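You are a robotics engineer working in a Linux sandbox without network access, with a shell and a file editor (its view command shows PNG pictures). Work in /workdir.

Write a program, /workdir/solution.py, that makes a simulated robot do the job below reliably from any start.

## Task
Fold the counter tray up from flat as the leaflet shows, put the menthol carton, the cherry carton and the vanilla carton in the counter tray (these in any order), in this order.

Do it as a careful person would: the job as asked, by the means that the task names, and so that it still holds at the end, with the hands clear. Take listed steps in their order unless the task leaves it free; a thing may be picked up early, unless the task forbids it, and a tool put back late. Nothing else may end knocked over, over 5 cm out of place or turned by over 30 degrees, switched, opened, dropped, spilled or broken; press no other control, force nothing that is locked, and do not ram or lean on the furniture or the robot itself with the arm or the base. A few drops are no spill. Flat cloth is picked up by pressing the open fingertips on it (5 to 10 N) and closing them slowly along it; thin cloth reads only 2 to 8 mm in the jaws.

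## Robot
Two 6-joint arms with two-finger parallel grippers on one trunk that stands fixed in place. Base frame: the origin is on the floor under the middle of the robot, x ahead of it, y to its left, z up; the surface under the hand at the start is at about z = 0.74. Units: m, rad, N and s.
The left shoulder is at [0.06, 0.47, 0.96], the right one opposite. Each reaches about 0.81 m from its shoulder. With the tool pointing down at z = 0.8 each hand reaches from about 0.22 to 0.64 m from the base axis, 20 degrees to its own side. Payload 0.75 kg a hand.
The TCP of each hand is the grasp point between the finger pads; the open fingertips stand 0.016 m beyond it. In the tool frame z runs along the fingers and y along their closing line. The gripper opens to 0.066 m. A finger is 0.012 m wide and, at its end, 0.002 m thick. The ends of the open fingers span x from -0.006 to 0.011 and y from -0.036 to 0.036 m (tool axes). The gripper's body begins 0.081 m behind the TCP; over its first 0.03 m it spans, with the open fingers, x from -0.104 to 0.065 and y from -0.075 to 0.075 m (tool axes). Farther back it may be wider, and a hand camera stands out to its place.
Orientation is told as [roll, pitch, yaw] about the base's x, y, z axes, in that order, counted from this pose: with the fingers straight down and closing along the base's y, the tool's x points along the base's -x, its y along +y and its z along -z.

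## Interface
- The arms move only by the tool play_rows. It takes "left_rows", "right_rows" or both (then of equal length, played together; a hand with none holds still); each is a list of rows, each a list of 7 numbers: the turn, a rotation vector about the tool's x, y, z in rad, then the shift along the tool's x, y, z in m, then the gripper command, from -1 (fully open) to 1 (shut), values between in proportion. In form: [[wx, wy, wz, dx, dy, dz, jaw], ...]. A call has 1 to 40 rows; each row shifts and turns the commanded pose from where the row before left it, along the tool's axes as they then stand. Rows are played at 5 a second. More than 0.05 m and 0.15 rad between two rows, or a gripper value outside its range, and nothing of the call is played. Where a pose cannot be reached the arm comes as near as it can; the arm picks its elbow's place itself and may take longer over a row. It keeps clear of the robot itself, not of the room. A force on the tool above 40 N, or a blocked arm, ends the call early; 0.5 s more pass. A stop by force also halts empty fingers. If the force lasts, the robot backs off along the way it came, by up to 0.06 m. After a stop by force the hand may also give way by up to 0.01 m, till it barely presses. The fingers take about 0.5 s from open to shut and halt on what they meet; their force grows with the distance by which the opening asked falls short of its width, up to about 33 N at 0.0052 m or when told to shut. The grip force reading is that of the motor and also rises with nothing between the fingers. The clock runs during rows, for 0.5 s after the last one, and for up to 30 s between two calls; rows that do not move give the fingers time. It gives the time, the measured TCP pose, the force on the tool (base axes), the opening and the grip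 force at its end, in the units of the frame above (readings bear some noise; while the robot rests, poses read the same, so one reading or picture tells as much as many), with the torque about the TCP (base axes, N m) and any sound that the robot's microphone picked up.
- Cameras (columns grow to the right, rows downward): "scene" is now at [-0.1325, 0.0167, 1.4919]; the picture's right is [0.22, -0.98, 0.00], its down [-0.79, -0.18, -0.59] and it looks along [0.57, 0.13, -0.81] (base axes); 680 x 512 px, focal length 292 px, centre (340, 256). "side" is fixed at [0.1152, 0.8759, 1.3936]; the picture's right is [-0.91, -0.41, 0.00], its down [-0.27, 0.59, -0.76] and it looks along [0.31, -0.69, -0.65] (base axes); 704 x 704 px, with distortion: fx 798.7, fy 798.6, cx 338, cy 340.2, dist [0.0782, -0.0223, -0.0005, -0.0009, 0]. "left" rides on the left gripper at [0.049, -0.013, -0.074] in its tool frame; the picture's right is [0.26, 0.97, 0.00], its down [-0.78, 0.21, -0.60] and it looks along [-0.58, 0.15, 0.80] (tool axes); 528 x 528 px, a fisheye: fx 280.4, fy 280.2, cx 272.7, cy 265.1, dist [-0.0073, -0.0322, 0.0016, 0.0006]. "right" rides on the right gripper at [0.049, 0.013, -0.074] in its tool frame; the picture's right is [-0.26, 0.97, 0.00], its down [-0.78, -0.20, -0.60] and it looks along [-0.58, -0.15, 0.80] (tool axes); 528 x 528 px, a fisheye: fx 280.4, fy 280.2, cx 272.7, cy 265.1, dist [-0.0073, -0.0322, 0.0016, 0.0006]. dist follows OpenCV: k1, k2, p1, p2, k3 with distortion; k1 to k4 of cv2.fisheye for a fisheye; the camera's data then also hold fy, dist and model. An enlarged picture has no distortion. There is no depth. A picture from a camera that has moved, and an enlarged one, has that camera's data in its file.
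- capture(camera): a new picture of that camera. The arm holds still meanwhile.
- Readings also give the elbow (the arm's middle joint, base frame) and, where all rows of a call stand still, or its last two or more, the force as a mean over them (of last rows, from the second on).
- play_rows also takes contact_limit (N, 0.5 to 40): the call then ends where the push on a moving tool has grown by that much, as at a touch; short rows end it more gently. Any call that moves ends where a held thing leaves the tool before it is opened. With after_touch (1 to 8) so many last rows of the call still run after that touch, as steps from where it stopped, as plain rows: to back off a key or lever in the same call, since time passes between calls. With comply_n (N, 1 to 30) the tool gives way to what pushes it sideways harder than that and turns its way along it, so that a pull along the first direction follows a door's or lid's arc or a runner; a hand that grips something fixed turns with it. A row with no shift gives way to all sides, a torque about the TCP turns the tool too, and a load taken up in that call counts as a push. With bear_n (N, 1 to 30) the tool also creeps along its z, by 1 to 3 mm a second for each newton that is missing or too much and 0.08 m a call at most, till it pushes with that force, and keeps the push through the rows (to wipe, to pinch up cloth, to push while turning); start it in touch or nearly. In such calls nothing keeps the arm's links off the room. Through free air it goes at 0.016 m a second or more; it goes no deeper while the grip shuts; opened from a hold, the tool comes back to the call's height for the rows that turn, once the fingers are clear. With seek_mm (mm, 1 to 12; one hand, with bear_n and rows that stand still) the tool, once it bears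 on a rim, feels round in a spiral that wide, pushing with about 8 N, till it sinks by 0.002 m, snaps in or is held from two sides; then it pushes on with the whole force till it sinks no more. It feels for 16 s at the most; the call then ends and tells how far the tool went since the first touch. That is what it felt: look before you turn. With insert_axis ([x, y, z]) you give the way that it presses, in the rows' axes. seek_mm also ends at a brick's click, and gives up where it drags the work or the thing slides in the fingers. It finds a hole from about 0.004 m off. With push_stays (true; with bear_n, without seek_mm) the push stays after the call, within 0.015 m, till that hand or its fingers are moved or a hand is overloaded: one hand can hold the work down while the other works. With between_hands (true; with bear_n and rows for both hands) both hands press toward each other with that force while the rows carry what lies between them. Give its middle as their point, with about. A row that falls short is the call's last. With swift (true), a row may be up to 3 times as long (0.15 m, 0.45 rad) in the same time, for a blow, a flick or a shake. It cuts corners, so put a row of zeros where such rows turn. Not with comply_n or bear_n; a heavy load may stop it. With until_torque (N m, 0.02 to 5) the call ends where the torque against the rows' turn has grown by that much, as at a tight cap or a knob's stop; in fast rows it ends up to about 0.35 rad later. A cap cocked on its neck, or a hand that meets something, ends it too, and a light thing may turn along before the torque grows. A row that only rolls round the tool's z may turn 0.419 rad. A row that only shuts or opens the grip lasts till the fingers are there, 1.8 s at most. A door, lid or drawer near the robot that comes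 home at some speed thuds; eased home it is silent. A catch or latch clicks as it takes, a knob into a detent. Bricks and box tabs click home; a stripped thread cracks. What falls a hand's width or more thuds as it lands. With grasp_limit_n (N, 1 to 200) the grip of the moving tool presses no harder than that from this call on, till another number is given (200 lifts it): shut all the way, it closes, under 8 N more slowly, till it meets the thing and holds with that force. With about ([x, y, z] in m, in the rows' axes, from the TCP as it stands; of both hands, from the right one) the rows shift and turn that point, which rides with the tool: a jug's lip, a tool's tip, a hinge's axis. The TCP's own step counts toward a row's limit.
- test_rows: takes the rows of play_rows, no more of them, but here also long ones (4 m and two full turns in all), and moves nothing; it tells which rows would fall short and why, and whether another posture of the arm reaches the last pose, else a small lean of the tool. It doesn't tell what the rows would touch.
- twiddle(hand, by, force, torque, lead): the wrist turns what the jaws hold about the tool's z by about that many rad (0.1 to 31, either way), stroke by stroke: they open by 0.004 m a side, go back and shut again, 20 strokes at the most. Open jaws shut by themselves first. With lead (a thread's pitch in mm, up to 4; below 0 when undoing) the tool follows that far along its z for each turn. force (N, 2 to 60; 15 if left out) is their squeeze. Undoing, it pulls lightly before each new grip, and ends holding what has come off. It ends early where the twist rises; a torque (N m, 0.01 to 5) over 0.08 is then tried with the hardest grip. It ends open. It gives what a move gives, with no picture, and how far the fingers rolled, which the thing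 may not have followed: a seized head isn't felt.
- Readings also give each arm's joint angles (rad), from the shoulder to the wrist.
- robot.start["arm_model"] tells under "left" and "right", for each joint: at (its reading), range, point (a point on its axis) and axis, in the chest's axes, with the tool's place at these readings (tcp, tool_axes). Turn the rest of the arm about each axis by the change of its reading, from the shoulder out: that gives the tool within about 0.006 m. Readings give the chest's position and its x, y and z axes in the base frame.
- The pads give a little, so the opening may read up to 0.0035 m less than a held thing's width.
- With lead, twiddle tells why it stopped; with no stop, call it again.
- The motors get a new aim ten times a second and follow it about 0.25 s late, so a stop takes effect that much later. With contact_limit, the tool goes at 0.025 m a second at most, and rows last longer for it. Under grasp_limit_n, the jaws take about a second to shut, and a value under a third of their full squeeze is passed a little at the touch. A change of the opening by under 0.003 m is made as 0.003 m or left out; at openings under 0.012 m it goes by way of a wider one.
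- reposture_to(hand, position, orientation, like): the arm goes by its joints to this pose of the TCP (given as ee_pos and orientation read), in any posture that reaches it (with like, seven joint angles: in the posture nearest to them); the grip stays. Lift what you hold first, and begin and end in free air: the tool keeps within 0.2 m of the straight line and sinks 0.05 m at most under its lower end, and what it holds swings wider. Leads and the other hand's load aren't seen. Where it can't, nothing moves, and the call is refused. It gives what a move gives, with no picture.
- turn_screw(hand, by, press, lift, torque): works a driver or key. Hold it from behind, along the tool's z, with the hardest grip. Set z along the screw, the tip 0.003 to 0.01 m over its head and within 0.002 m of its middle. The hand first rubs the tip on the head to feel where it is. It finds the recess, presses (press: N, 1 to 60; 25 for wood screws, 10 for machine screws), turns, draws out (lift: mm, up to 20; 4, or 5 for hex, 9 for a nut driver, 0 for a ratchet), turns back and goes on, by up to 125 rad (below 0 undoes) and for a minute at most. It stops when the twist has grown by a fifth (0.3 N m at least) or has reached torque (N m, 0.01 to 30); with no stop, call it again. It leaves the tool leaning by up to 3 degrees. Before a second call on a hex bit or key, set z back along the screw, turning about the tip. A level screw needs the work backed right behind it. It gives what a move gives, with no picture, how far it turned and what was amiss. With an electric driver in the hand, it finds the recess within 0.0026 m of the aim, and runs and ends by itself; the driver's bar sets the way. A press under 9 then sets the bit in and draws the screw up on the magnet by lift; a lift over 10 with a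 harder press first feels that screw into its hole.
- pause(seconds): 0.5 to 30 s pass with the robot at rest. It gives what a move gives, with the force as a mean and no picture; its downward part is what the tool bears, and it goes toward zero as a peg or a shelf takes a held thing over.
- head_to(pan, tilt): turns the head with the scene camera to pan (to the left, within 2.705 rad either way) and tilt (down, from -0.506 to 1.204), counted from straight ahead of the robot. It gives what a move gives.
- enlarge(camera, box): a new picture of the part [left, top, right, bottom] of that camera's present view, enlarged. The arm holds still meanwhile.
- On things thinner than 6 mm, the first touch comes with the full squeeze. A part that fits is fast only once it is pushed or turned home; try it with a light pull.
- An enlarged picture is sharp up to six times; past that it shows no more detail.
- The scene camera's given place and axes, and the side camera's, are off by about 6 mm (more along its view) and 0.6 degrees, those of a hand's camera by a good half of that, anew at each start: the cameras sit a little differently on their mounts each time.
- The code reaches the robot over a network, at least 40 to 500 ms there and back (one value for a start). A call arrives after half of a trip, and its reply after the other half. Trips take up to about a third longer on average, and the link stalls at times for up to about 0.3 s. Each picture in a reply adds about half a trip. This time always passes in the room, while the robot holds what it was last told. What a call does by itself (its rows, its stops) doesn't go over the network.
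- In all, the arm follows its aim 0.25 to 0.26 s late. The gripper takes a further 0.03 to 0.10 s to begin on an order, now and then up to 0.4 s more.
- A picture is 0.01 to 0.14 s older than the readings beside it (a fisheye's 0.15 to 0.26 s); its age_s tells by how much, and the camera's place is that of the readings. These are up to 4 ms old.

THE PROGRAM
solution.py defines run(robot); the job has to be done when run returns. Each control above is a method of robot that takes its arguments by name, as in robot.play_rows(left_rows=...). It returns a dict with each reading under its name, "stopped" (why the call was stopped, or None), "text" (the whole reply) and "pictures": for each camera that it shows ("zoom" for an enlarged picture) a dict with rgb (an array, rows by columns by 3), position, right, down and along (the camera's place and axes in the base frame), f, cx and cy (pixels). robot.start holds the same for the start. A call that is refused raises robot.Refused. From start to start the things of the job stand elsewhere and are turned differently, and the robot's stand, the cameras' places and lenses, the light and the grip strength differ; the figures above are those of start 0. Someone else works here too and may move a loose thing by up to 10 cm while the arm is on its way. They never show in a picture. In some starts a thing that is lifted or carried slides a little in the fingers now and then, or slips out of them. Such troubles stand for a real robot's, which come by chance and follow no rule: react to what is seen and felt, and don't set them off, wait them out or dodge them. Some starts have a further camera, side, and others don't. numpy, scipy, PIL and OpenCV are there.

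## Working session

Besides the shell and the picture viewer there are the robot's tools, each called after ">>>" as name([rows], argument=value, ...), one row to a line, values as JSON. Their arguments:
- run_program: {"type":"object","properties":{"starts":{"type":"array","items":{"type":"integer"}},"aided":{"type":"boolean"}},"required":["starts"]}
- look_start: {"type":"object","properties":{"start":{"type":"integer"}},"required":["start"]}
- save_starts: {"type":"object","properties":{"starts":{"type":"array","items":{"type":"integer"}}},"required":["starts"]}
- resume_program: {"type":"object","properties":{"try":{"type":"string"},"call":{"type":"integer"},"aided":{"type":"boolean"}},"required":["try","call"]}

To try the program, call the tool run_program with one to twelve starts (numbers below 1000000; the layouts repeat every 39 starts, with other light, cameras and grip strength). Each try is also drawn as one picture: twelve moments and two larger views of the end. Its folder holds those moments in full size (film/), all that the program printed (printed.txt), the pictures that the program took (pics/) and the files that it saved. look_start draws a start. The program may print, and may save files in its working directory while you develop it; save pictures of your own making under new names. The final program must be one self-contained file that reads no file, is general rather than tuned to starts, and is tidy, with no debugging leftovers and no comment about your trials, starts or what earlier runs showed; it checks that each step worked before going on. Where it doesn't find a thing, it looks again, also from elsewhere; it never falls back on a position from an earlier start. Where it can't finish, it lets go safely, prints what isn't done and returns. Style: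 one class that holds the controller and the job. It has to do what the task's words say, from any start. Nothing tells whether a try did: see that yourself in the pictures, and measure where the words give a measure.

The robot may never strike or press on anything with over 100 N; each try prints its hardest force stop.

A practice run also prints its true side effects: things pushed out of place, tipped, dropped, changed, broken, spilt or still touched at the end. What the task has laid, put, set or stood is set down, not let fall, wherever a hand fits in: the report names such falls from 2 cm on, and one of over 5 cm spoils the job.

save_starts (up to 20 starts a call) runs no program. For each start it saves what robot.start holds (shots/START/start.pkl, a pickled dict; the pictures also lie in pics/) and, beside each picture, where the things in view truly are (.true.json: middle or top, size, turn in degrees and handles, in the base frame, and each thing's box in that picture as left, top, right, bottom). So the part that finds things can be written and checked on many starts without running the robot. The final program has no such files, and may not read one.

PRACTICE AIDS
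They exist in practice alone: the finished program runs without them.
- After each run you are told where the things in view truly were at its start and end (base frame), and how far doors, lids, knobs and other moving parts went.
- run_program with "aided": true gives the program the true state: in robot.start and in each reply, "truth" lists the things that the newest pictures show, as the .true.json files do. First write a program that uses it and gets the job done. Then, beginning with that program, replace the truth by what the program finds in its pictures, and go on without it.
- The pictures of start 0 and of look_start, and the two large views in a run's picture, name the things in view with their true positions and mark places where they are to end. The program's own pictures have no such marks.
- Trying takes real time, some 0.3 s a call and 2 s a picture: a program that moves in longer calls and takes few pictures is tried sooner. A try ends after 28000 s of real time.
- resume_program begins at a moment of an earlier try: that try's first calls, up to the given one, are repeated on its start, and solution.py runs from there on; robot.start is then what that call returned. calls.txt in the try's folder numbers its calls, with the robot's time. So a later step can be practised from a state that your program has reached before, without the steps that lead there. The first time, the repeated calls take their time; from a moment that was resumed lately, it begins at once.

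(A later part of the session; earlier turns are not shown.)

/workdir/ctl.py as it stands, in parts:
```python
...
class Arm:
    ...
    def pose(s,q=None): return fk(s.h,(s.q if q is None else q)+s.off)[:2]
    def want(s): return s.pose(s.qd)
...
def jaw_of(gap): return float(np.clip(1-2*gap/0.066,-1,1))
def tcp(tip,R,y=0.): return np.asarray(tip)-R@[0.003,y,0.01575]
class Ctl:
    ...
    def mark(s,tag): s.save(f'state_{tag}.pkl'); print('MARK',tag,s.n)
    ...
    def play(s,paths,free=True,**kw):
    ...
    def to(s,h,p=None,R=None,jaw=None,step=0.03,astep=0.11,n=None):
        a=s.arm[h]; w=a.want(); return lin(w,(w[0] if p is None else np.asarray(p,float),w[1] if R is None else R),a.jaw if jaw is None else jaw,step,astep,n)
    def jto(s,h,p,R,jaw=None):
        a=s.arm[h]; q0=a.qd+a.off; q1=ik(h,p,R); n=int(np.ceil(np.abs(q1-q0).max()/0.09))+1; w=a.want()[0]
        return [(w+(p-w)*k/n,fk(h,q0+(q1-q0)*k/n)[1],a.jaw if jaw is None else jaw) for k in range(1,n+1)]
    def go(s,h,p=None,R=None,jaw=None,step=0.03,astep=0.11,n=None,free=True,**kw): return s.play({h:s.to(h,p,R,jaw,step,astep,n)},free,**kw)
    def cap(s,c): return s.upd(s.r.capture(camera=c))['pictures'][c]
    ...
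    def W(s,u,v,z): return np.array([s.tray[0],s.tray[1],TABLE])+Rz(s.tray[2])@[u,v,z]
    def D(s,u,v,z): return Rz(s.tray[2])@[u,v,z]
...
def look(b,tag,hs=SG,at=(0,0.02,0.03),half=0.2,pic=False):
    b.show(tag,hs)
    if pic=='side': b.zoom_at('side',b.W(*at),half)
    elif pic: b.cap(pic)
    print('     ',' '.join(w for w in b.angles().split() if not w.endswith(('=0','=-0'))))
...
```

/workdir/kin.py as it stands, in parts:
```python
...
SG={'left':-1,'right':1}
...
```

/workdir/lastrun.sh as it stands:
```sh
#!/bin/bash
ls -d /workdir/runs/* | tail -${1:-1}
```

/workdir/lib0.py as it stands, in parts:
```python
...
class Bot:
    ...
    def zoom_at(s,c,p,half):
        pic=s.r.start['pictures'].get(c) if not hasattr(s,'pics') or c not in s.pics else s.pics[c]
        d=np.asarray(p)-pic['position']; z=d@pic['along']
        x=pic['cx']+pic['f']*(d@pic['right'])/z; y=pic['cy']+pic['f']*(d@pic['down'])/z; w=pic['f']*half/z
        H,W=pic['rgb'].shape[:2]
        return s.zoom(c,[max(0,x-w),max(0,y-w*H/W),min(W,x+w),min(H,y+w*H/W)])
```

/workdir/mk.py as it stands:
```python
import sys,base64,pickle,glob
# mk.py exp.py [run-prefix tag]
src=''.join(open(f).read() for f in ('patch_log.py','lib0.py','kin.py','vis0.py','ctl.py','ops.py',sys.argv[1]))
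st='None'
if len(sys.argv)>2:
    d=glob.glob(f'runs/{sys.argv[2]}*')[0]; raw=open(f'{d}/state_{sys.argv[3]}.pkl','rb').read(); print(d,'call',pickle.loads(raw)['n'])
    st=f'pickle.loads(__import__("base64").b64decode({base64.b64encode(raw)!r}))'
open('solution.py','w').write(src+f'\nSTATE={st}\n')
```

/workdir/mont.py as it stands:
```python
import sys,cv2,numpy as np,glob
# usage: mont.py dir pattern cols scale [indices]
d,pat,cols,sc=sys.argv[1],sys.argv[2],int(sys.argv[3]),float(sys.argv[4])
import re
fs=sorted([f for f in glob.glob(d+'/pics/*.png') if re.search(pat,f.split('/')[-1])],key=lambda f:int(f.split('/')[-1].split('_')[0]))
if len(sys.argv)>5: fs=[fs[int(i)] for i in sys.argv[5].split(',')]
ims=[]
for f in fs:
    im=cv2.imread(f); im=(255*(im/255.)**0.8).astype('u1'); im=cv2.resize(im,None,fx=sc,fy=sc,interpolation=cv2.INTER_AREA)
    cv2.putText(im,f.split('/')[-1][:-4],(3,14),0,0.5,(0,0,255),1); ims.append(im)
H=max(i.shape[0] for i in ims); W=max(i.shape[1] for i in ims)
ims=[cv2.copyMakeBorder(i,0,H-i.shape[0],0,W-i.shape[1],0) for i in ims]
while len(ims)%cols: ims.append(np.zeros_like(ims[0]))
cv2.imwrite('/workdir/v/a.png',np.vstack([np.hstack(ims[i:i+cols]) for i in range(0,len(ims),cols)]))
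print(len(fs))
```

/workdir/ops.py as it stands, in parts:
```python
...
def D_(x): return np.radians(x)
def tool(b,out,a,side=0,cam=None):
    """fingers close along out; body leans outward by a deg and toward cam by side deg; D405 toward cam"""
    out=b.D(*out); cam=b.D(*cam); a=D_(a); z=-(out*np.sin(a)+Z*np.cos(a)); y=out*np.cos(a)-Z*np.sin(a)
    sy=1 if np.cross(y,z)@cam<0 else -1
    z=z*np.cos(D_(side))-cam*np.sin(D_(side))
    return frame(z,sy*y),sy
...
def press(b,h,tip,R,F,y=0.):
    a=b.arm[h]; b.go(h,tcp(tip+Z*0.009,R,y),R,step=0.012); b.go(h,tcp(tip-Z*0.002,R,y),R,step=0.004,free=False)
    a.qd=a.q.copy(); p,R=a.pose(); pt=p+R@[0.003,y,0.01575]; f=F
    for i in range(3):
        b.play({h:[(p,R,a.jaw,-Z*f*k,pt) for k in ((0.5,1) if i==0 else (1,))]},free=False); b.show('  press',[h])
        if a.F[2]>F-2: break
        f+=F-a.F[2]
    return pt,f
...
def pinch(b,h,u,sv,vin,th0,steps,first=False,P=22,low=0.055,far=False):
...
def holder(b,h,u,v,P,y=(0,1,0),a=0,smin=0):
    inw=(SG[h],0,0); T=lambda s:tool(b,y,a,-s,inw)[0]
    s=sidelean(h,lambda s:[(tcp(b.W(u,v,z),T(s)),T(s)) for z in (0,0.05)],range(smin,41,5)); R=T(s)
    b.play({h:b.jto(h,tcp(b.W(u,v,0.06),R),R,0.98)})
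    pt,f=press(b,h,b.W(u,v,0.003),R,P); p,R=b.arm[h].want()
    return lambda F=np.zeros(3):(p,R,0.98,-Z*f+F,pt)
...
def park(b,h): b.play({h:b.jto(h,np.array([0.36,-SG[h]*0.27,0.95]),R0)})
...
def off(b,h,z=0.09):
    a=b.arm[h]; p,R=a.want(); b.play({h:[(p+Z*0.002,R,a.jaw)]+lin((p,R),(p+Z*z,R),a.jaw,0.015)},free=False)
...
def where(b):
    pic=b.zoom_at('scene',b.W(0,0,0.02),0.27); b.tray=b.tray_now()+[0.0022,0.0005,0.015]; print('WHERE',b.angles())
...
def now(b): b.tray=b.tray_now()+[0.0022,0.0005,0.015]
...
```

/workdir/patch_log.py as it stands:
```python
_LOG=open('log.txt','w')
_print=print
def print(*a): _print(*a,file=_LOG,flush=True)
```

```bash
cd /workdir; cat $(./lastrun.sh)/log.txt | grep -v '^  press'| cut -c1-130 | sed 's/ l[bf]e=-3.//g'; python3 mont.py $(./lastrun.sh) 'zoom' 2 0.7 -2,-1
```

```text
wall held t=344.6 | r tip=[-32.2 -59.2  13.6] e=[-3.9 -2.1 -6.3] a=0.8 F=[-7.9 -7.1  2. ] g=1.9 23.6
      [0.378, 0.007, 0.742] yaw 90.0 tilt 0 bw=81 fw=83 rbe=85 rfe=89
in t=346.1 | r tip=[-31.8 -59.1  14.1] e=[-2.3 -1.8 -5.9] a=0.6 F=[11.8 11.2 -2.4] g=1.9 23.7
      [0.379, 0.007, 0.742] yaw 90.0 tilt 0 bw=81 fw=89 rbe=85 rfe=89
free t=350.0 | r tip=[-29.8 -60.9 109.1] e=[-0.6  0.1 -0.9] a=0.4 F=[-0.5 -1.6 -4.4] g=45.4 0.1
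      [0.379, 0.007, 0.741] yaw 90.0 tilt 0 bw=81 fw=89 rbe=85 rfe=89
wall held t=356.6 | r tip=[-28.8  60.9  19.7] e=[ 2.3  1.2 -0.2] a=0.6 F=[-3.2 -3.4  3.1] g=1.9 24.3
      [0.382, 0.007, 0.742] yaw 90.0 tilt 0 bw=83 fw=89 rbe=85 rfe=89
tilted t=358.2 | r tip=[-31.1  52.1  50.3] e=[-0.1 -1.1 -0.8] a=0.2 F=[-8.2 -8.5  0.6] g=1.9 24.0
      [0.386, 0.005, 0.758] yaw 90.0 tilt 14 bw=91 fw=89 rbe=85 rfe=89
under t=364.9 | l tip=[200.4  16.2  17.1] e=[-1.2  0.2 -1.2] a=0.2 F=[-4.6  2.2  4.2] g=40.2 0.1
      [0.387, 0.006, 0.758] yaw 90.0 tilt 14 bw=91 fw=89 rbe=85 rfe=89
down t=367.0 | l tip=[196.1  15.3  26.7] e=[-0.2 -1.1  0.9] a=0.3 F=[-1.7  1.5 -6.4] g=40.5 0.8 | r tip=[-30.5  61.5  19.9] e=[ 1.
      [0.384, 0.003, 0.742] yaw 89.0 tilt 0 bw=88 fw=89 rbe=85 rfe=89 riw=4 row=8 rwt=5
lift 35 t=368.9 | l tip=[174.1   6.5  64.2] e=[-0.8 -0.8  0.7] a=0.4 F=[-1.2  2.  -6.1] g=40.5 1.2
      [0.385, 0.003, 0.742] yaw 88.0 tilt 0 bw=87 fw=89 rbe=85 rfe=89 riw=9 row=26 rwt=10
lift 65 t=370.6 | l tip=[132.1   0.1  82.7] e=[-0.1 -1.6  0.6] a=0.2 F=[-5.2  6.5  1.2] g=40.5 0.9
      [0.385, 0.003, 0.742] yaw 88.0 tilt 0 bw=87 fw=89 rbe=86 rfe=89 riw=6 row=59 rwt=7
lift 92 t=372.5 | l tip=[92.4  0.7 84.5] e=[-0.7 -2.4  1.8] a=0.4 F=[-5.9  7.3  1.5] g=40.2 0.6
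      [0.385, 0.003, 0.742] yaw 88.0 tilt 0 bw=87 fw=89 rbe=89 rfe=89 riw=5 row=87 rwt=6
let go t=375.8 | l tip=[213.1   8.   93.4] e=[-0.5 -2.4  0.5] a=0.2 F=[ 5.8 -3.8 -4.1] g=40.2 0.1
      [0.385, 0.003, 0.742] yaw 88.0 tilt 0 bw=87 fw=89 rbe=85 rfe=89 riw=1 row=41 rwt=1
MARK flap 221
up t=382.1 | l tip=[139.5  -1.4  79.2] e=[ 1.3  0.8 -0.1] a=0.2 F=[-4.7  4.7  2.1] g=50.0 0.2
      [0.383, 0.003, 0.742] yaw 89.0 tilt 0 bw=88 fw=89 rbe=89 rfe=89 riw=3 row=87 rwt=4
roll 60 t=383.9 | l tip=[104.9   0.4  63.7] e=[-0.4 -0.4  0.5] a=0.1 F=[-5.9  7.2  3.7] g=50.0 0.1
      [0.383, 0.003, 0.741] yaw 89.0 tilt 0 bw=88 fw=89 rbe=90 rfe=90 riw=13 row=90 rwt=47
roll 80 t=385.2 | l tip=[100.    0.3  52. ] e=[-0.3  0.1  0.9] a=0.2 F=[-4.9  5.9  5.1] g=50.2 0.7
      [0.383, 0.003, 0.741] yaw 89.0 tilt 0 bw=88 fw=89 rbe=90 rfe=90 riw=12 row=90 rwt=67
roll 100 t=386.5 | l tip=[100.1   0.3  40.7] e=[-0.3  0.1  1.1] a=0.3 F=[-6.2  4.7  4. ] g=50.5 0.3
      [0.383, 0.003, 0.741] yaw 89.0 tilt 0 bw=88 fw=89 rbe=90 rfe=90 riw=11 row=90 rwt=89
roll 120 t=387.8 | l tip=[104.4  -0.1  34.5] e=[ 0.1 -0.5  1.9] a=0.5 F=[-6.3  5.5  5.5] g=50.5 0.5
      [0.383, 0.003, 0.741] yaw 89.0 tilt 0 bw=88 fw=89 rbe=90 rfe=90 riw=17 row=90 rwt=100
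MARK rolled 228
roll 135 t=389.0 | l tip=[102.8  -1.1  31.8] e=[ 1.  -0.2  3.4] a=0.6 F=[-4.9  3.9  4.2] g=38.1 1.6
      [0.383, 0.003, 0.741] yaw 89.0 tilt 0 bw=88 fw=89 rbe=90 rfe=90 riw=32 row=90 rwt=100
roll 150 t=390.8 | l tip=[101.9  -0.5  27.8] e=[ 0.3 -3.3  4.2] a=0.8 F=[-5.4  5.4  4.2] g=29.4 1.3
      [0.383, 0.004, 0.741] yaw 89.0 tilt 0 bw=88 fw=89 rbe=90 rfe=90 riw=44 row=90 rwt=100
roll 160 t=392.1 | l tip=[104.9  -1.2  23.1] e=[ 1.  -2.7  3.5] a=0.7 F=[ 1.6 -3.5  5.2] g=23.5 0.7
      [0.383, 0.004, 0.741] yaw 89.0 tilt 0 bw=88 fw=89 rbe=90 rfe=90 riw=57 row=90 rwt=100
roll 170 t=393.9 | l tip=[106.1  -1.1  22.4] e=[ 0.9 -4.2  5.9] a=1.0 F=[ 0.6 -3.2 15.4] g=21.3 14.5
      [0.383, 0.004, 0.741] yaw 89.0 tilt 0 bw=88 fw=89 rbe=90 rfe=90 riw=61 row=89 rwt=98
roll 180 t=395.1 | l tip=[106.8  -1.1  22.6] e=[ 0.9 -6.6  8.1] a=1.1 F=[  5.3 -10.6  -0.2] g=20.5 22.3
      [0.383, 0.004, 0.741] yaw 89.0 tilt 0 bw=88 fw=89 low=1 rbe=90 rfe=90 riw=63 row=89 rwt=97
pinch t=396.4 | l tip=[106.9  -1.   22.6] e=[ 0.8 -6.5  8.1] a=1.1 F=[ 5.1 -8.8 -1.2] g=20.5 21.9
      [0.383, 0.004, 0.741] yaw 89.0 tilt 0 bw=88 fw=89 low=1 rbe=90 rfe=90 riw=64 row=89 rwt=96
MARK pinched 235
open t=398.1 | l tip=[109.1  -1.3  21.5] e=[ 1.1 -4.4  7. ] a=0.9 F=[ 5.4 -7.7 -2.2] g=30.8 0.8
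      [0.383, 0.004, 0.741] yaw 89.0 tilt 0 bw=88 fw=89 low=1 rbe=90 rfe=90 riw=59 row=89 rwt=98
WHERE [0.383, 0.005, 0.742] yaw 90.0 tilt 0 bw=88 fw=89 liw=-0 low=1 lwt=-0 rbe=86 rfe=89 riw=34 row=52
2
```

View /workdir/v/a.png

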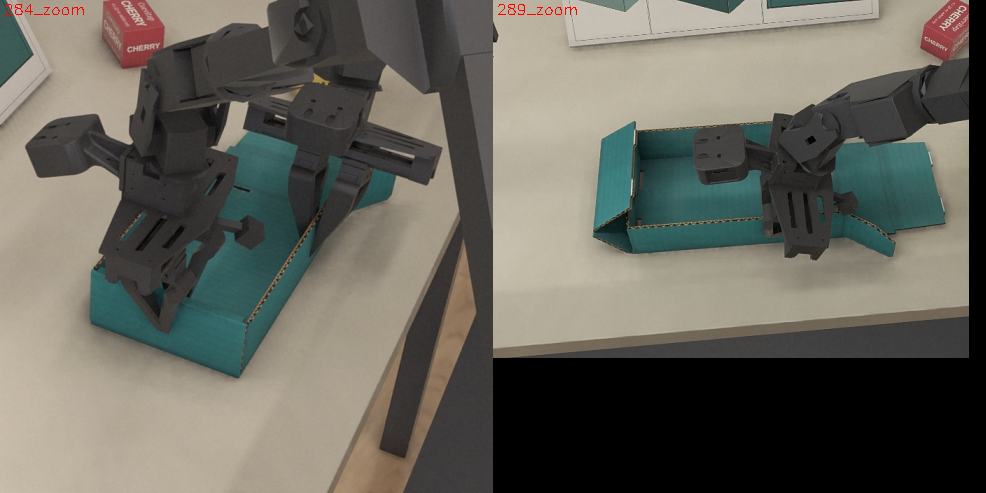

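```bash
cd /workdir
cat >> ops.py <<'E'
def floorhold(b,h,u,P=22,v=0,lean=25):
    R=tool(b,(0,1,0),0,lean,(-SG[h],0,0))[0]
    b.play({h:b.jto(h,tcp(b.W(u,v,0.09),R),R,0.98)})
    pt,f=press(b,h,b.W(u,v,0.003),R,P); p,R=b.arm[h].want()
    return lambda F=np.zeros(3):(p,R,0.98,-Z*f+F,pt)
def roll3(b,h,su,H,hh,stage=0):
    a=b.arm[h]; out=(su,0,0); cam=(0,-1,0); sy=tool(b,out,0,0,cam)[1]; T=lambda al:tool(b,out,al,0,cam)[0]; I=np.interp; U=b.D(su,0,0)
    dirv=lambda x:b.D(su*np.cos(D_(x)),0,np.sin(D_(x)))
    def chain(be,bend,r): t=min(max(bend-13,bend/2),100); return b.W(su*0.1159,0,0.0015)+dirv(be)*0.053+dirv(be+t)*0.0067+dirv(be+bend)*r+dirv(be+bend-90)*0.0015
    def P(t,al,g,F=np.zeros(3)): R=T(al); return (tcp(t,R,-sy*(g/2+0.001)),R,jaw_of(g),F,t)
    g=0.06
    if stage==0:
        w=P(chain(30,0,0.035)+dirv(0)*0.01,35,g)
        b.play({h:b.jto(h,w[0]+Z*0.05+dirv(0)*0.02,*w[1:3])}); b.play({h:b.to(h,w[0],step=0.015)})
        b.play({h:[P(chain(x,0,0.033),35,g) for x in np.linspace(30,90,8)]},free=False); look(b,'up',[h]); p=0
        for x in (60,120,140,158):
            b.play({h:[P(chain(90,y,I(y,[90,150],[.033,.045])),I(y,[0,90,120,150],[35,30,15,5]),g,3*dirv(180+y)) for y in np.linspace(p,x,7 if p<100 else 4)[1:]]},free=False); p=x; look(b,f'roll {x}',[h])
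        b.mark('rolled')
    t0=chain(90,158,0.045)
    for k in range(1,9):
        N=min(3+3.5*k,16); t=t0+U*0.0022*k+Z*0.0012*k
        b.play({h:[P(t,I(k,[0,6],[5,2]),g,U*N+Z*N*0.55)]*2,hh:[H(-U*N*0.8)]},free=False); look(b,f'push {k}')
    b.zoom_at('side',b.W(su*0.1,0,0.03),0.12); b.mark('pushed')
    p,R=a.pose(); a.qd=a.q.copy(); t=p+R@[0.003,-sy*(g/2+0.001),0.01575]
    b.play({h:[P(t,2,g,U*N) for N in (12,8,4,2)],hh:[H(-U*N*0.8) for N in (12,8,4,2)]},free=False); look(b,'eased',[h])
    b.play({h:[P(t-U*d,2,g) for d in (0.002,0.005,0.01)],hh:[H()]},free=False); look(b,'back',[h])
E
cat > e48.py <<'E'
def job(b):
    b.cap('side'); r=b.arm['right']; p,R=r.want(); b.play({'right':[(p,R,jaw_of(x)) for x in (0.004,.01,.02,.03,.045)]},free=False); off(b,'right'); now(b)
    H=floorhold(b,'right',-0.01); now(b); look(b,'held',[]); roll3(b,'left',1,H,'right'); off(b,'left'); park(b,'left'); where(b)
E
python3 mk.py e48.py 067 flap
```

```text
runs/067_start33 call 221
```

>>> resume_program(try="067_start33", call=221, aided=true)

```text
start 33: the program ran to its end; ended at 422 s after 29 calls; force stops 0; side effects: ct tray is still touched; picture: runs/068_start33/film.png
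truly, at the start (base frame, m): counter tray middle [0.383, 0.014, 0.741], turned 88.0 degrees; menthol carton middle [0.546, 0.413, 0.762], turned -117.0 degrees; counter tray inside top [0.379, 0.014, 0.743], turned 88.0 degrees; cherry carton middle [0.604, -0.29, 0.762], turned 134.0 degrees; vanilla carton middle [0.396, -0.309, 0.762], turned -142.0 degrees; counter tray right wall top middle [0.388, 0.186, 0.741], turned to 0.0 degrees (shut 90.0, open 0.0); counter tray right outer wall middle [0.387, 0.156, 0.741], turned to 0.0 degrees (shut 90.0, open 0.0); counter tray right inner wall middle [0.389, 0.216, 0.741], turned to 0.0 degrees (shut 90.0, open 0.0); counter tray right back ear middle [0.3, 0.156, 0.741], turned to 0.0 degrees (shut 90.0, open 0.0); counter tray right front ear middle [0.474, 0.151, 0.741], turned to 0.0 degrees (shut 90.0, open 0.0); counter tray back wall middle [0.295, 0.016, 0.741], turned to 0.0 degrees (shut 90.0, open 0.0); counter tray front wall middle [0.472, 0.012, 0.741], turned to 0.0 degrees (shut 90.0, open 0.0); counter tray left inner wall middle [0.378, -0.188, 0.741], turned to 0.0 degrees (shut 90.0, open 0.0); counter tray left wall top middle [0.379, -0.158, 0.741], turned to 0.0 degrees (shut 90.0, open 0.0); counter tray left outer wall middle [0.38, -0.129, 0.741], turned to 0.0 degrees (shut 90.0, open 0.0); counter tray left back ear middle [0.293, -0.123, 0.741], turned to 0.0 degrees (shut 90.0, open 0.0)
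truly, at the end (base frame, m): counter tray middle [0.385, 0.008, 0.741], turned 89.0 degrees; menthol carton middle [0.546, 0.413, 0.762], turned -117.0 degrees; counter tray inside top [0.381, 0.008, 0.743], turned 89.0 degrees; cherry carton middle [0.604, -0.29, 0.762], turned 134.0 degrees; vanilla carton middle [0.396, -0.309, 0.762], turned -142.0 degrees; counter tray front wall middle [0.447, 0.007, 0.768], turned to 88.3 degrees (shut 90.0, open 0.0); counter tray back wall middle [0.322, 0.009, 0.768], turned to 87.4 degrees (shut 90.0, open 0.0); counter tray left outer wall middle [0.382, -0.135, 0.742], turned to 0.4 degrees (shut 90.0, open 0.0); counter tray left front ear middle [0.458, -0.129, 0.766], turned to -30.4 degrees (shut 90.0, open 0.0); counter tray right inner wall middle [0.387, 0.117, 0.77], turned to 100.5 degrees (shut 90.0, open 0.0); counter tray left back ear middle [0.305, -0.126, 0.766], turned to -32.6 degrees (shut 90.0, open 0.0); counter tray right outer wall middle [0.387, 0.124, 0.768], turned to 89.6 degrees (shut 90.0, open 0.0); counter tray right front ear middle [0.422, 0.12, 0.768], turned to 89.5 degrees (shut 90.0, open 0.0); counter tray right wall top middle [0.387, 0.121, 0.795], turned to 78.6 degrees (shut 90.0, open 0.0); counter tray right back ear middle [0.352, 0.121, 0.768], turned to 89.5 degrees (shut 90.0, open 0.0); counter tray left wall top middle [0.381, -0.164, 0.742], turned to -0.1 degrees (shut 90.0, open 0.0)
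truly, parts that move: counter tray right wall top turns from 90 (shut) to 0 (open) degrees: 0 at the start, -0.1 to 99.7 on the way, 78.6 at the end; counter tray right outer wall turns from 90 (shut) to 0 (open) degrees: 0 at the start, 0 to 90.5 on the way, 89.6 at the end; counter tray right inner wall turns from 90 (shut) to 0 (open) degrees: 0 at the start, 0 to 109.7 on the way, 100.5 at the end; counter tray right back ear turns from 90 (shut) to 0 (open) degrees: 0 at the start, 0 to 90.1 on the way, 89.5 at the end; counter tray right front ear turns from 90 (shut) to 0 (open) degrees: 0 at the start, 0 to 90.1 on the way, 89.5 at the end; counter tray back wall turns from 90 (shut) to 0 (open) degrees: 0 at the start, 0 to 90.8 on the way, 87.4 at the end; counter tray front wall turns from 90 (shut) to 0 (open) degrees: 0 at the start, 0 to 88.8 on the way, 88.3 at the end; counter tray left inner wall turns from 90 (shut) to 0 (open) degrees: 0 at the start, 0 to 0 on the way, -0 at the end
```

```bash
cd /workdir; cat $(./lastrun.sh)/log.txt | cut -c1-175 | sed 's/ l[bf]e=-3.//g'; python3 mont.py $(./lastrun.sh) 'zoom' 2 0.7 -2,-1
```

```text
  press t=393.7 | r tip=[-6.3 -3.8  7.2] e=[ 0.1  0.1 -0.3] a=0.1 F=[ 3.5  5.1 12.3] g=0.0 16.9
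  press t=394.5 | r tip=[-6.4 -3.8  7.1] e=[-0.  -0.  -0.4] a=0.3 F=[ 5.4  6.4 23.3] g=0.0 16.9
held t=394.5
      [0.385, 0.007, 0.741] yaw 89.0 tilt 0 bw=88 fw=89 rbe=85 rfe=89 riw=1 row=41 rwt=1
up t=399.5 | l tip=[143.8  -1.6  75.8] e=[ 1.5  1.1 -0.7] a=0.3 F=[-4.9  4.2  2.7] g=59.9 0.1
      [0.385, 0.007, 0.741] yaw 89.0 tilt 0 bw=87 fw=89 rbe=89 rfe=89 riw=3 row=87 rwt=4
roll 60 t=401.4 | l tip=[108.6   0.5  60.3] e=[-0.5 -1.  -0.3] a=0.3 F=[-6.3  5.8  4.4] g=59.9 0.1
      [0.385, 0.006, 0.741] yaw 89.0 tilt 0 bw=87 fw=89 rbe=90 rfe=90 riw=13 row=90 rwt=48
roll 120 t=403.5 | l tip=[104.1  -0.9  29.1] e=[ 0.9 -0.6  2. ] a=0.4 F=[-5.5  4.7  4.3] g=60.5 0.8
      [0.385, 0.006, 0.741] yaw 89.0 tilt 0 bw=87 fw=89 rbe=90 rfe=90 riw=21 row=90 rwt=100
roll 140 t=404.8 | l tip=[111.3  -1.4  18.7] e=[1.3 0.3 1.8] a=0.4 F=[-4.4  5.2  4.6] g=60.5 0.8
      [0.385, 0.006, 0.741] yaw 89.0 tilt 0 bw=87 fw=89 rbe=90 rfe=90 riw=43 row=90 rwt=100
roll 158 t=406.0 | l tip=[119.6  -0.7  12.8] e=[ 0.7 -2.2  3.3] a=0.5 F=[ 4.7 -9.7 -2.2] g=60.8 1.3
      [0.385, 0.006, 0.741] yaw 89.0 tilt 0 bw=87 fw=89 rbe=90 rfe=90 riw=57 row=90 rwt=99
MARK rolled 236
push 1 t=407.1 | l tip=[123.   -0.7  14.6] e=[ 0.7 -1.   3.7] a=0.5 F=[  4.7 -12.4  -5.7] g=61.8 3.5 | r tip=[-9.8 -1.4  7.2] e=[-0.3 -0.4 -0.3] a=0.3 F=[ 9.2 17.6 23.2] g=0.0
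      [0.385, 0.006, 0.741] yaw 89.0 tilt 0 bw=87 fw=89 rbe=89 rfe=90 riw=61 row=89 rwt=98
push 2 t=408.2 | l tip=[124.6  -0.9  17.2] e=[ 0.9 -1.6  4.8] a=0.9 F=[  1.  -13.8  -6.5] g=62.6 6.1 | r tip=[-9.8 -1.4  7.2] e=[-0.3 -0.4 -0.3] a=0.4 F=[ 5.2 17.  21.9] g=0.0
      [0.385, 0.006, 0.741] yaw 89.0 tilt 0 bw=87 fw=89 rbe=89 rfe=90 riw=62 row=89 rwt=98
push 3 t=409.7 | l tip=[126.5  -0.7  19.8] e=[ 0.7 -1.9  5.9] a=1.1 F=[  1.7 -17.7  -8. ] g=63.2 7.4 | r tip=[-10.2  -1.5   7.4] e=[-0.2 -0.9 -0.2] a=1.1 F=[ 5.8 19.9 25. ] g=
      [0.385, 0.006, 0.741] yaw 89.0 tilt 0 bw=87 fw=89 rbe=89 rfe=90 riw=63 row=89 rwt=97
push 4 t=410.8 | l tip=[130.2  -1.   21.8] e=[ 1.1 -0.4  6.4] a=1.0 F=[  0.8 -16.7  -6.6] g=63.2 7.0 | r tip=[-10.4  -1.7   7.3] e=[-0.1 -1.1 -0.3] a=1.1 F=[ 5.8 22.5 24.9] g=
      [0.385, 0.006, 0.741] yaw 89.0 tilt 0 bw=87 fw=89 rbe=89 rfe=89 riw=83 row=89 rwt=83
push 5 t=411.9 | l tip=[132.7  -1.2  22.4] e=[ 1.2 -0.1  5.5] a=0.9 F=[  3.7 -21.9  -7.2] g=63.2 7.6 | r tip=[-10.6  -1.6   7.3] e=[-0.2 -1.3 -0.3] a=1.1 F=[ 5.4 22.4 24.3] g=
      [0.385, 0.006, 0.741] yaw 89.0 tilt 0 bw=87 fw=89 rbe=89 rfe=90 riw=94 row=89 rwt=76
push 6 t=412.9 | l tip=[135.1  -1.7  22.9] e=[1.8 0.  4.6] a=0.9 F=[  2.  -20.   -7.9] g=63.2 7.6 | r tip=[-10.7  -1.5   7.3] e=[-0.2 -1.4 -0.3] a=1.2 F=[ 5.4 21.2 24.8] g=0.0
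      [0.385, 0.006, 0.741] yaw 89.0 tilt 0 bw=87 fw=89 rbe=90 rfe=90 riw=103 row=89 rwt=71
push 7 t=414.0 | l tip=[136.6  -1.9  23.2] e=[ 1.9 -0.8  3.7] a=0.4 F=[  3.5 -21.3  -6.8] g=62.9 7.1 | r tip=[-10.8  -1.5   7.1] e=[-0.2 -1.5 -0.5] a=1.2 F=[ 5.1 21.1 24.2] g=
      [0.385, 0.006, 0.741] yaw 89.0 tilt 0 bw=87 fw=89 rbe=90 rfe=90 riw=108 row=90 rwt=70
push 8 t=415.1 | l tip=[138.5  -1.9  23.1] e=[ 1.8 -1.   2.5] a=0.4 F=[  6.4 -24.5 -10.4] g=63.7 8.9 | r tip=[-10.9  -1.5   7.1] e=[-0.2 -1.6 -0.5] a=1.1 F=[ 3.6 21.3 24.5] g=
      [0.385, 0.006, 0.741] yaw 89.0 tilt 0 bw=87 fw=89 rbe=90 rfe=90 riw=110 row=90 rwt=70
MARK pushed 245
eased t=416.8 | l tip=[137.   -3.4  25.5] e=[ 1.3 -1.4  2.1] a=0.4 F=[-0.7  0.1 -2.8] g=60.2 0.1
      [0.385, 0.008, 0.741] yaw 89.0 tilt 0 bw=87 fw=88 rbe=90 rfe=90 riw=102 row=90 rwt=77
back t=418.1 | l tip=[128.1  -1.9  22.6] e=[ 0.  -0.4 -0.7] a=0.4 F=[-5.8  6.2  1.3] g=60.2 0.0
      [0.385, 0.008, 0.741] yaw 89.0 tilt 0 bw=87 fw=88 rbe=90 rfe=90 riw=101 row=90 rwt=78
WHERE [0.385, 0.008, 0.741] yaw 89.0 tilt 0 bw=87 fw=88 low=0 lwt=-0 rbe=90 rfe=90 riw=100 row=90 rwt=79
2
```

View /workdir/v/a.png

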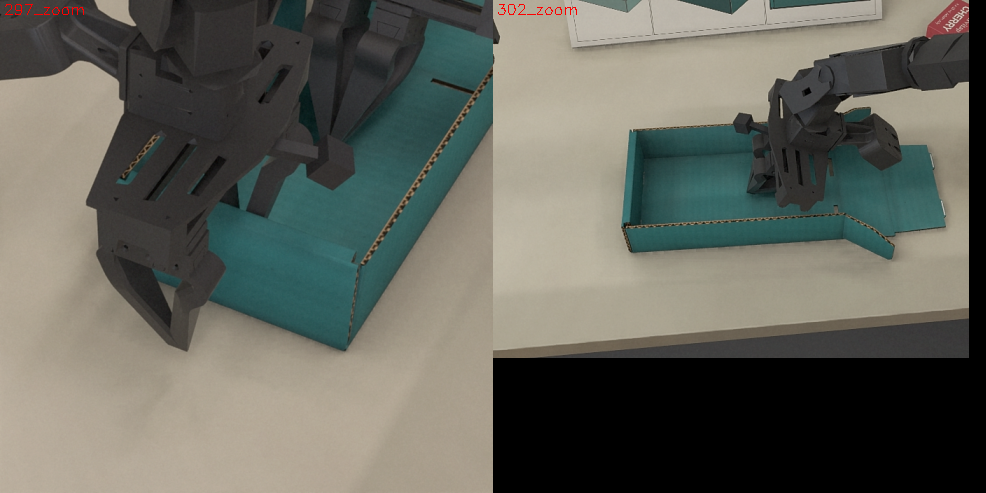

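```bash
cd /workdir
cat >> ops.py <<'E'
def ridge(b,h,su):
    a=b.arm[h]; R=tool(b,(0,1,0),0,0,(su,0,0))[0]; t=lambda z:b.W(su*0.110,0,z)
    b.play({h:b.jto(h,tcp(t(0.1),R),R,jaw_of(0.02))}); b.go(h,tcp(t(0.066),R),step=0.012); b.go(h,tcp(t(0.056),R),step=0.004,free=False); look(b,'ridge',[h])
    a.qd=a.q.copy(); p,R=a.pose()
    for f in (8,14,20,26):
        b.play({h:[(p,R,a.jaw,-Z*f,t(0.056))]*2},free=False); look(b,f'ridge {f}',[h])
    b.zoom_at('scene',b.W(su*0.1,0,0.03),0.1); off(b,h,0.05); look(b,'off',[h])
E
cat > e49.py <<'E'
def job(b):
    b.cap('side'); h='left'; a=b.arm[h]; p,R=a.pose(); a.qd=a.q.copy(); U=b.D(1,0,0); B=b.arm['right']; q,Q=B.want()
    b.play({h:[(p,R,a.jaw,U*N,p) for N in (12,8,4,2)]+[(p-U*d,R,a.jaw) for d in (.002,.005,.01)],'right':[(q,Q,B.jaw,-Z*20-U*N*0.8,q) for N in (12,8,4,2,0)]},free=False); off(b,h); off(b,'right'); park(b,'right'); now(b); b.mark('shut')
    ridge(b,h,1); park(b,h); where(b); b.mark('end1')
E
python3 mk.py e49.py 068 pushed
```

```text
runs/068_start33 call 245
```

>>> resume_program(try="068_start33", call=245, aided=true)

```text
start 33: the program ran to its end; ended at 445 s after 16 calls; force stops 0; side effects: none; picture: runs/069_start33/film.png
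truly, at the start (base frame, m): counter tray middle [0.383, 0.014, 0.741], turned 88.0 degrees; menthol carton middle [0.546, 0.413, 0.762], turned -117.0 degrees; counter tray inside top [0.379, 0.014, 0.743], turned 88.0 degrees; cherry carton middle [0.604, -0.29, 0.762], turned 134.0 degrees; vanilla carton middle [0.396, -0.309, 0.762], turned -142.0 degrees; counter tray right wall top middle [0.388, 0.186, 0.741], turned to 0.0 degrees (shut 90.0, open 0.0); counter tray right outer wall middle [0.387, 0.156, 0.741], turned to 0.0 degrees (shut 90.0, open 0.0); counter tray right inner wall middle [0.389, 0.216, 0.741], turned to 0.0 degrees (shut 90.0, open 0.0); counter tray right back ear middle [0.3, 0.156, 0.741], turned to 0.0 degrees (shut 90.0, open 0.0); counter tray right front ear middle [0.474, 0.151, 0.741], turned to 0.0 degrees (shut 90.0, open 0.0); counter tray back wall middle [0.295, 0.016, 0.741], turned to 0.0 degrees (shut 90.0, open 0.0); counter tray front wall middle [0.472, 0.012, 0.741], turned to 0.0 degrees (shut 90.0, open 0.0); counter tray left inner wall middle [0.378, -0.188, 0.741], turned to 0.0 degrees (shut 90.0, open 0.0); counter tray left wall top middle [0.379, -0.158, 0.741], turned to 0.0 degrees (shut 90.0, open 0.0); counter tray left outer wall middle [0.38, -0.129, 0.741], turned to 0.0 degrees (shut 90.0, open 0.0); counter tray left back ear middle [0.293, -0.123, 0.741], turned to 0.0 degrees (shut 90.0, open 0.0)
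truly, at the end (base frame, m): counter tray middle [0.386, 0.012, 0.741], turned 89.0 degrees; menthol carton middle [0.546, 0.413, 0.762], turned -117.0 degrees; counter tray inside top [0.382, 0.012, 0.743], turned 89.0 degrees; cherry carton middle [0.604, -0.29, 0.762], turned 134.0 degrees; vanilla carton middle [0.396, -0.309, 0.762], turned -142.0 degrees; counter tray right wall top middle [0.388, 0.124, 0.794], turned to 91.2 degrees (shut 90.0, open 0.0); counter tray left inner wall middle [0.381, -0.19, 0.742], turned to -0.1 degrees (shut 90.0, open 0.0); counter tray right outer wall middle [0.388, 0.128, 0.768], turned to 89.4 degrees (shut 90.0, open 0.0); counter tray right back ear middle [0.353, 0.125, 0.768], turned to 89.5 degrees (shut 90.0, open 0.0); counter tray right inner wall middle [0.388, 0.12, 0.768], turned to 88.0 degrees (shut 90.0, open 0.0); counter tray left wall top middle [0.382, -0.161, 0.742], turned to -0.1 degrees (shut 90.0, open 0.0); counter tray left back ear middle [0.306, -0.122, 0.766], turned to -32.6 degrees (shut 90.0, open 0.0); counter tray right front ear middle [0.423, 0.123, 0.767], turned to 89.5 degrees (shut 90.0, open 0.0); counter tray left outer wall middle [0.382, -0.131, 0.742], turned to 0.1 degrees (shut 90.0, open 0.0); counter tray left front ear middle [0.458, -0.126, 0.766], turned to -30.4 degrees (shut 90.0, open 0.0); counter tray back wall middle [0.323, 0.013, 0.768], turned to 88.0 degrees (shut 90.0, open 0.0)
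truly, parts that move: counter tray right wall top turns from 90 (shut) to 0 (open) degrees: 0 at the start, 0 to 99.7 on the way, 91.2 at the end; counter tray right outer wall turns from 90 (shut) to 0 (open) degrees: 0 at the start, 0 to 90.5 on the way, 89.4 at the end; counter tray right inner wall turns from 90 (shut) to 0 (open) degrees: 0 at the start, 0 to 109.7 on the way, 88 at the end; counter tray right back ear turns from 90 (shut) to 0 (open) degrees: 0 at the start, 0 to 90.1 on the way, 89.5 at the end; counter tray right front ear turns from 90 (shut) to 0 (open) degrees: 0 at the start, 0 to 90.1 on the way, 89.5 at the end; counter tray back wall turns from 90 (shut) to 0 (open) degrees: 0 at the start, 0 to 88 on the way, 88 at the end; counter tray front wall turns from 90 (shut) to 0 (open) degrees: 0 at the start, 0 to 88.8 on the way, 88.8 at the end; counter tray left inner wall turns from 90 (shut) to 0 (open) degrees: 0 at the start, -0.1 to 0 on the way, -0.1 at the end
```

```bash
cd /workdir; cat $(./lastrun.sh)/log.txt | cut -c1-175 | sed 's/ l[bf]e=-3.//g'; python3 mont.py $(./lastrun.sh) 'zoom' 2 0.9 -2,-1
```

```text
MARK shut 250
   >> heard: click, click
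ridge t=433.6 | l tip=[109.8  -0.9  58.4] e=[ 0.9 -0.1  2.4] a=0.4 F=[ 0.  -0.3  7.9] g=20.3 0.4
      [0.386, 0.01, 0.741] yaw 89.0 tilt 0 bw=88 fw=89 rbe=90 rfe=90 riw=98 row=90 rwt=81
ridge 8 t=434.7 | l tip=[109.4  -1.1  58.3] e=[ 0.1 -0.4 -0.1] a=0.1 F=[ 1.6 -1.8 10.5] g=20.3 0.0
      [0.386, 0.01, 0.741] yaw 89.0 tilt 0 bw=88 fw=89 rbe=90 rfe=90 riw=98 row=90 rwt=81
ridge 14 t=435.7 | l tip=[109.4  -1.1  58.3] e=[ 0.1 -0.4 -0.1] a=0.1 F=[-1.5 -0.1 10.1] g=20.3 0.3
      [0.386, 0.01, 0.741] yaw 89.0 tilt 0 bw=88 fw=89 rbe=90 rfe=90 riw=98 row=90 rwt=81
ridge 20 t=436.8 | l tip=[109.7  -1.   58.1] e=[ 0.  -0.1 -0.3] a=0.1 F=[ 2.7 -3.  13.8] g=20.3 0.2
      [0.386, 0.01, 0.741] yaw 89.0 tilt 0 bw=88 fw=89 rbe=90 rfe=90 riw=96 row=90 rwt=83
ridge 26 t=437.8 | l tip=[110.   -0.7  57.1] e=[-0.3  0.2 -1.3] a=0.1 F=[ 6.3 -5.9 19.9] g=20.3 0.2
      [0.386, 0.01, 0.742] yaw 89.0 tilt 0 bw=88 fw=89 rbe=90 rfe=90 riw=89 row=90 rwt=91
off t=439.7 | l tip=[110.2  -2.1 108.6] e=[1.1 0.3 0.2] a=0.5 F=[ 0.   0.5 -5.7] g=20.3 0.0
      [0.386, 0.012, 0.741] yaw 89.0 tilt 0 bw=88 fw=89 rbe=90 rfe=90 riw=88 row=89 rwt=91
WHERE [0.386, 0.012, 0.741] yaw 89.0 tilt 0 bw=88 liw=-0 low=0 lwt=-0 rbe=90 rfe=90 riw=88 row=89 rwt=91
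MARK end1 261
2
```

View /workdir/v/a.png

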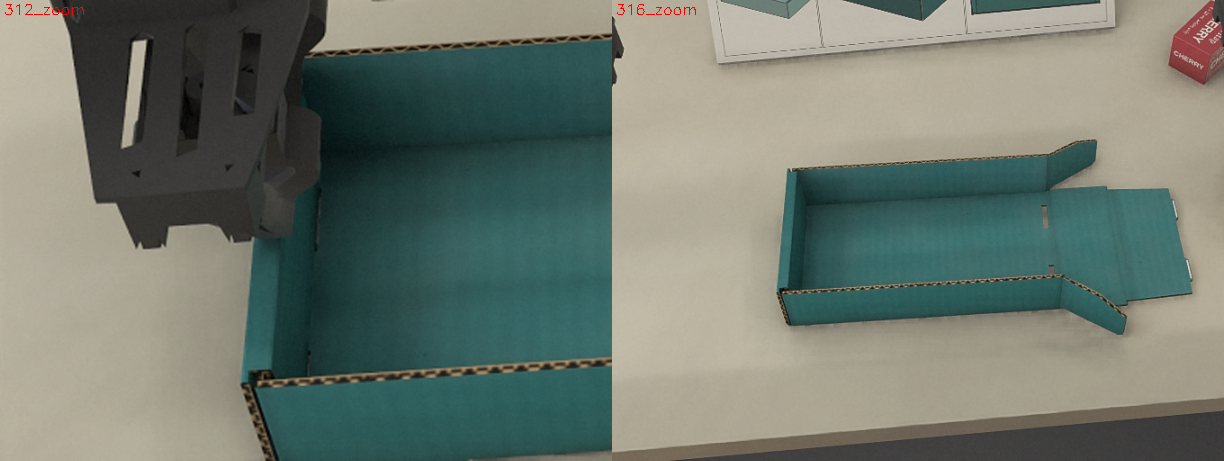

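```bash
cd /workdir
cat lay.py | head -40; ls shots/26 shots/26/pics; python3 - <<'E'
import json
d=json.load(open('/workdir/shots/26/pics/000_scene.true.json'))
print(type(d)); 
for t in (d if isinstance(d,list) else d.get('things',d)):
    if 'wall' not in str(t) and 'ear' not in str(t): print(t)
E
```

```text
import pickle,cv2,numpy as np
exec(open('lib0.py').read()); exec(open('vis0.py').read())
tiles=[]
for s in range(39):
    d=pickle.load(open(f'shots/{s}/start.pkl','rb')); pic=d['pictures']['scene']; c,Rc=cam_of(pic)
    k=200; X,Y=np.meshgrid(0.9-np.arange(int(0.8*k))/k,0.6-np.arange(int(1.2*k))/k,indexing='ij')
    P=np.c_[X.ravel(),Y.ravel(),np.full(X.size,0.74)]; uv=proj(pic,(P-c)@Rc).reshape(*X.shape,2).astype('f4')
    im=cv2.remap(pic['rgb'][...,::-1].copy(),uv[...,0],uv[...,1],cv2.INTER_LINEAR)
    for x in (0.2,0.3,0.4,0.5,0.6): cv2.line(im,(0,int((0.9-x)*k)),(8 if x!=0.5 else 16,int((0.9-x)*k)),(0,0,255),1); cv2.line(im,(117,int((0.9-x)*k)),(123,int((0.9-x)*k)),(0,0,255),1)
    cv2.putText(im,str(s),(2,14),0,0.5,(0,255,255),1); tiles.append(im)
tiles.append(tiles[0]*0); tiles+= [tiles[0]*0]*2
cv2.imwrite('v/a.png',np.vstack([np.hstack(tiles[i:i+6]) for i in range(0,42,6)]))
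shots/26:
pics
start.pkl

shots/26/pics:
000_left.json
000_left.png
000_left.true.json
000_right.json
000_right.png
000_right.true.json
000_scene.json
000_scene.png
000_scene.true.json
000_side.json
000_side.png
000_side.true.json
<class 'dict'>
{'name': 'counter tray', 'centre': [0.307, 0.025, 0.741], 'size': [0.231, 0.123, 0.003], 'yaw': 91.0, 'tilt': 0, 'foot_top_z': [0.74, 0.743], 'box': [300, 231, 394, 278]}
{'name': 'menthol carton', 'centre': [0.42, 0.388, 0.762], 'size': [0.07, 0.044, 0.044], 'yaw': 135.0, 'tilt': 0, 'foot_top_z': [0.74, 0.784], 'box': [200, 189, 235, 221]}
{'name': 'counter tray inside', 'top': [0.303, 0.025, 0.743], 'size': [0.187, 0.096], 'yaw': 91.0}
{'name': 'cherry carton', 'centre': [0.474, -0.293, 0.762], 'size': [0.07, 0.044, 0.044], 'yaw': 78.0, 'tilt': 0, 'foot_top_z': [0.74, 0.784], 'box': [452, 191, 485, 219]}
{'name': 'vanilla carton', 'centre': [0.354, -0.288, 0.762], 'size': [0.07, 0.044, 0.044], 'yaw': -134.0, 'tilt': 0, 'foot_top_z': [0.74, 0.784], 'box': [453, 224, 492, 259]}
```

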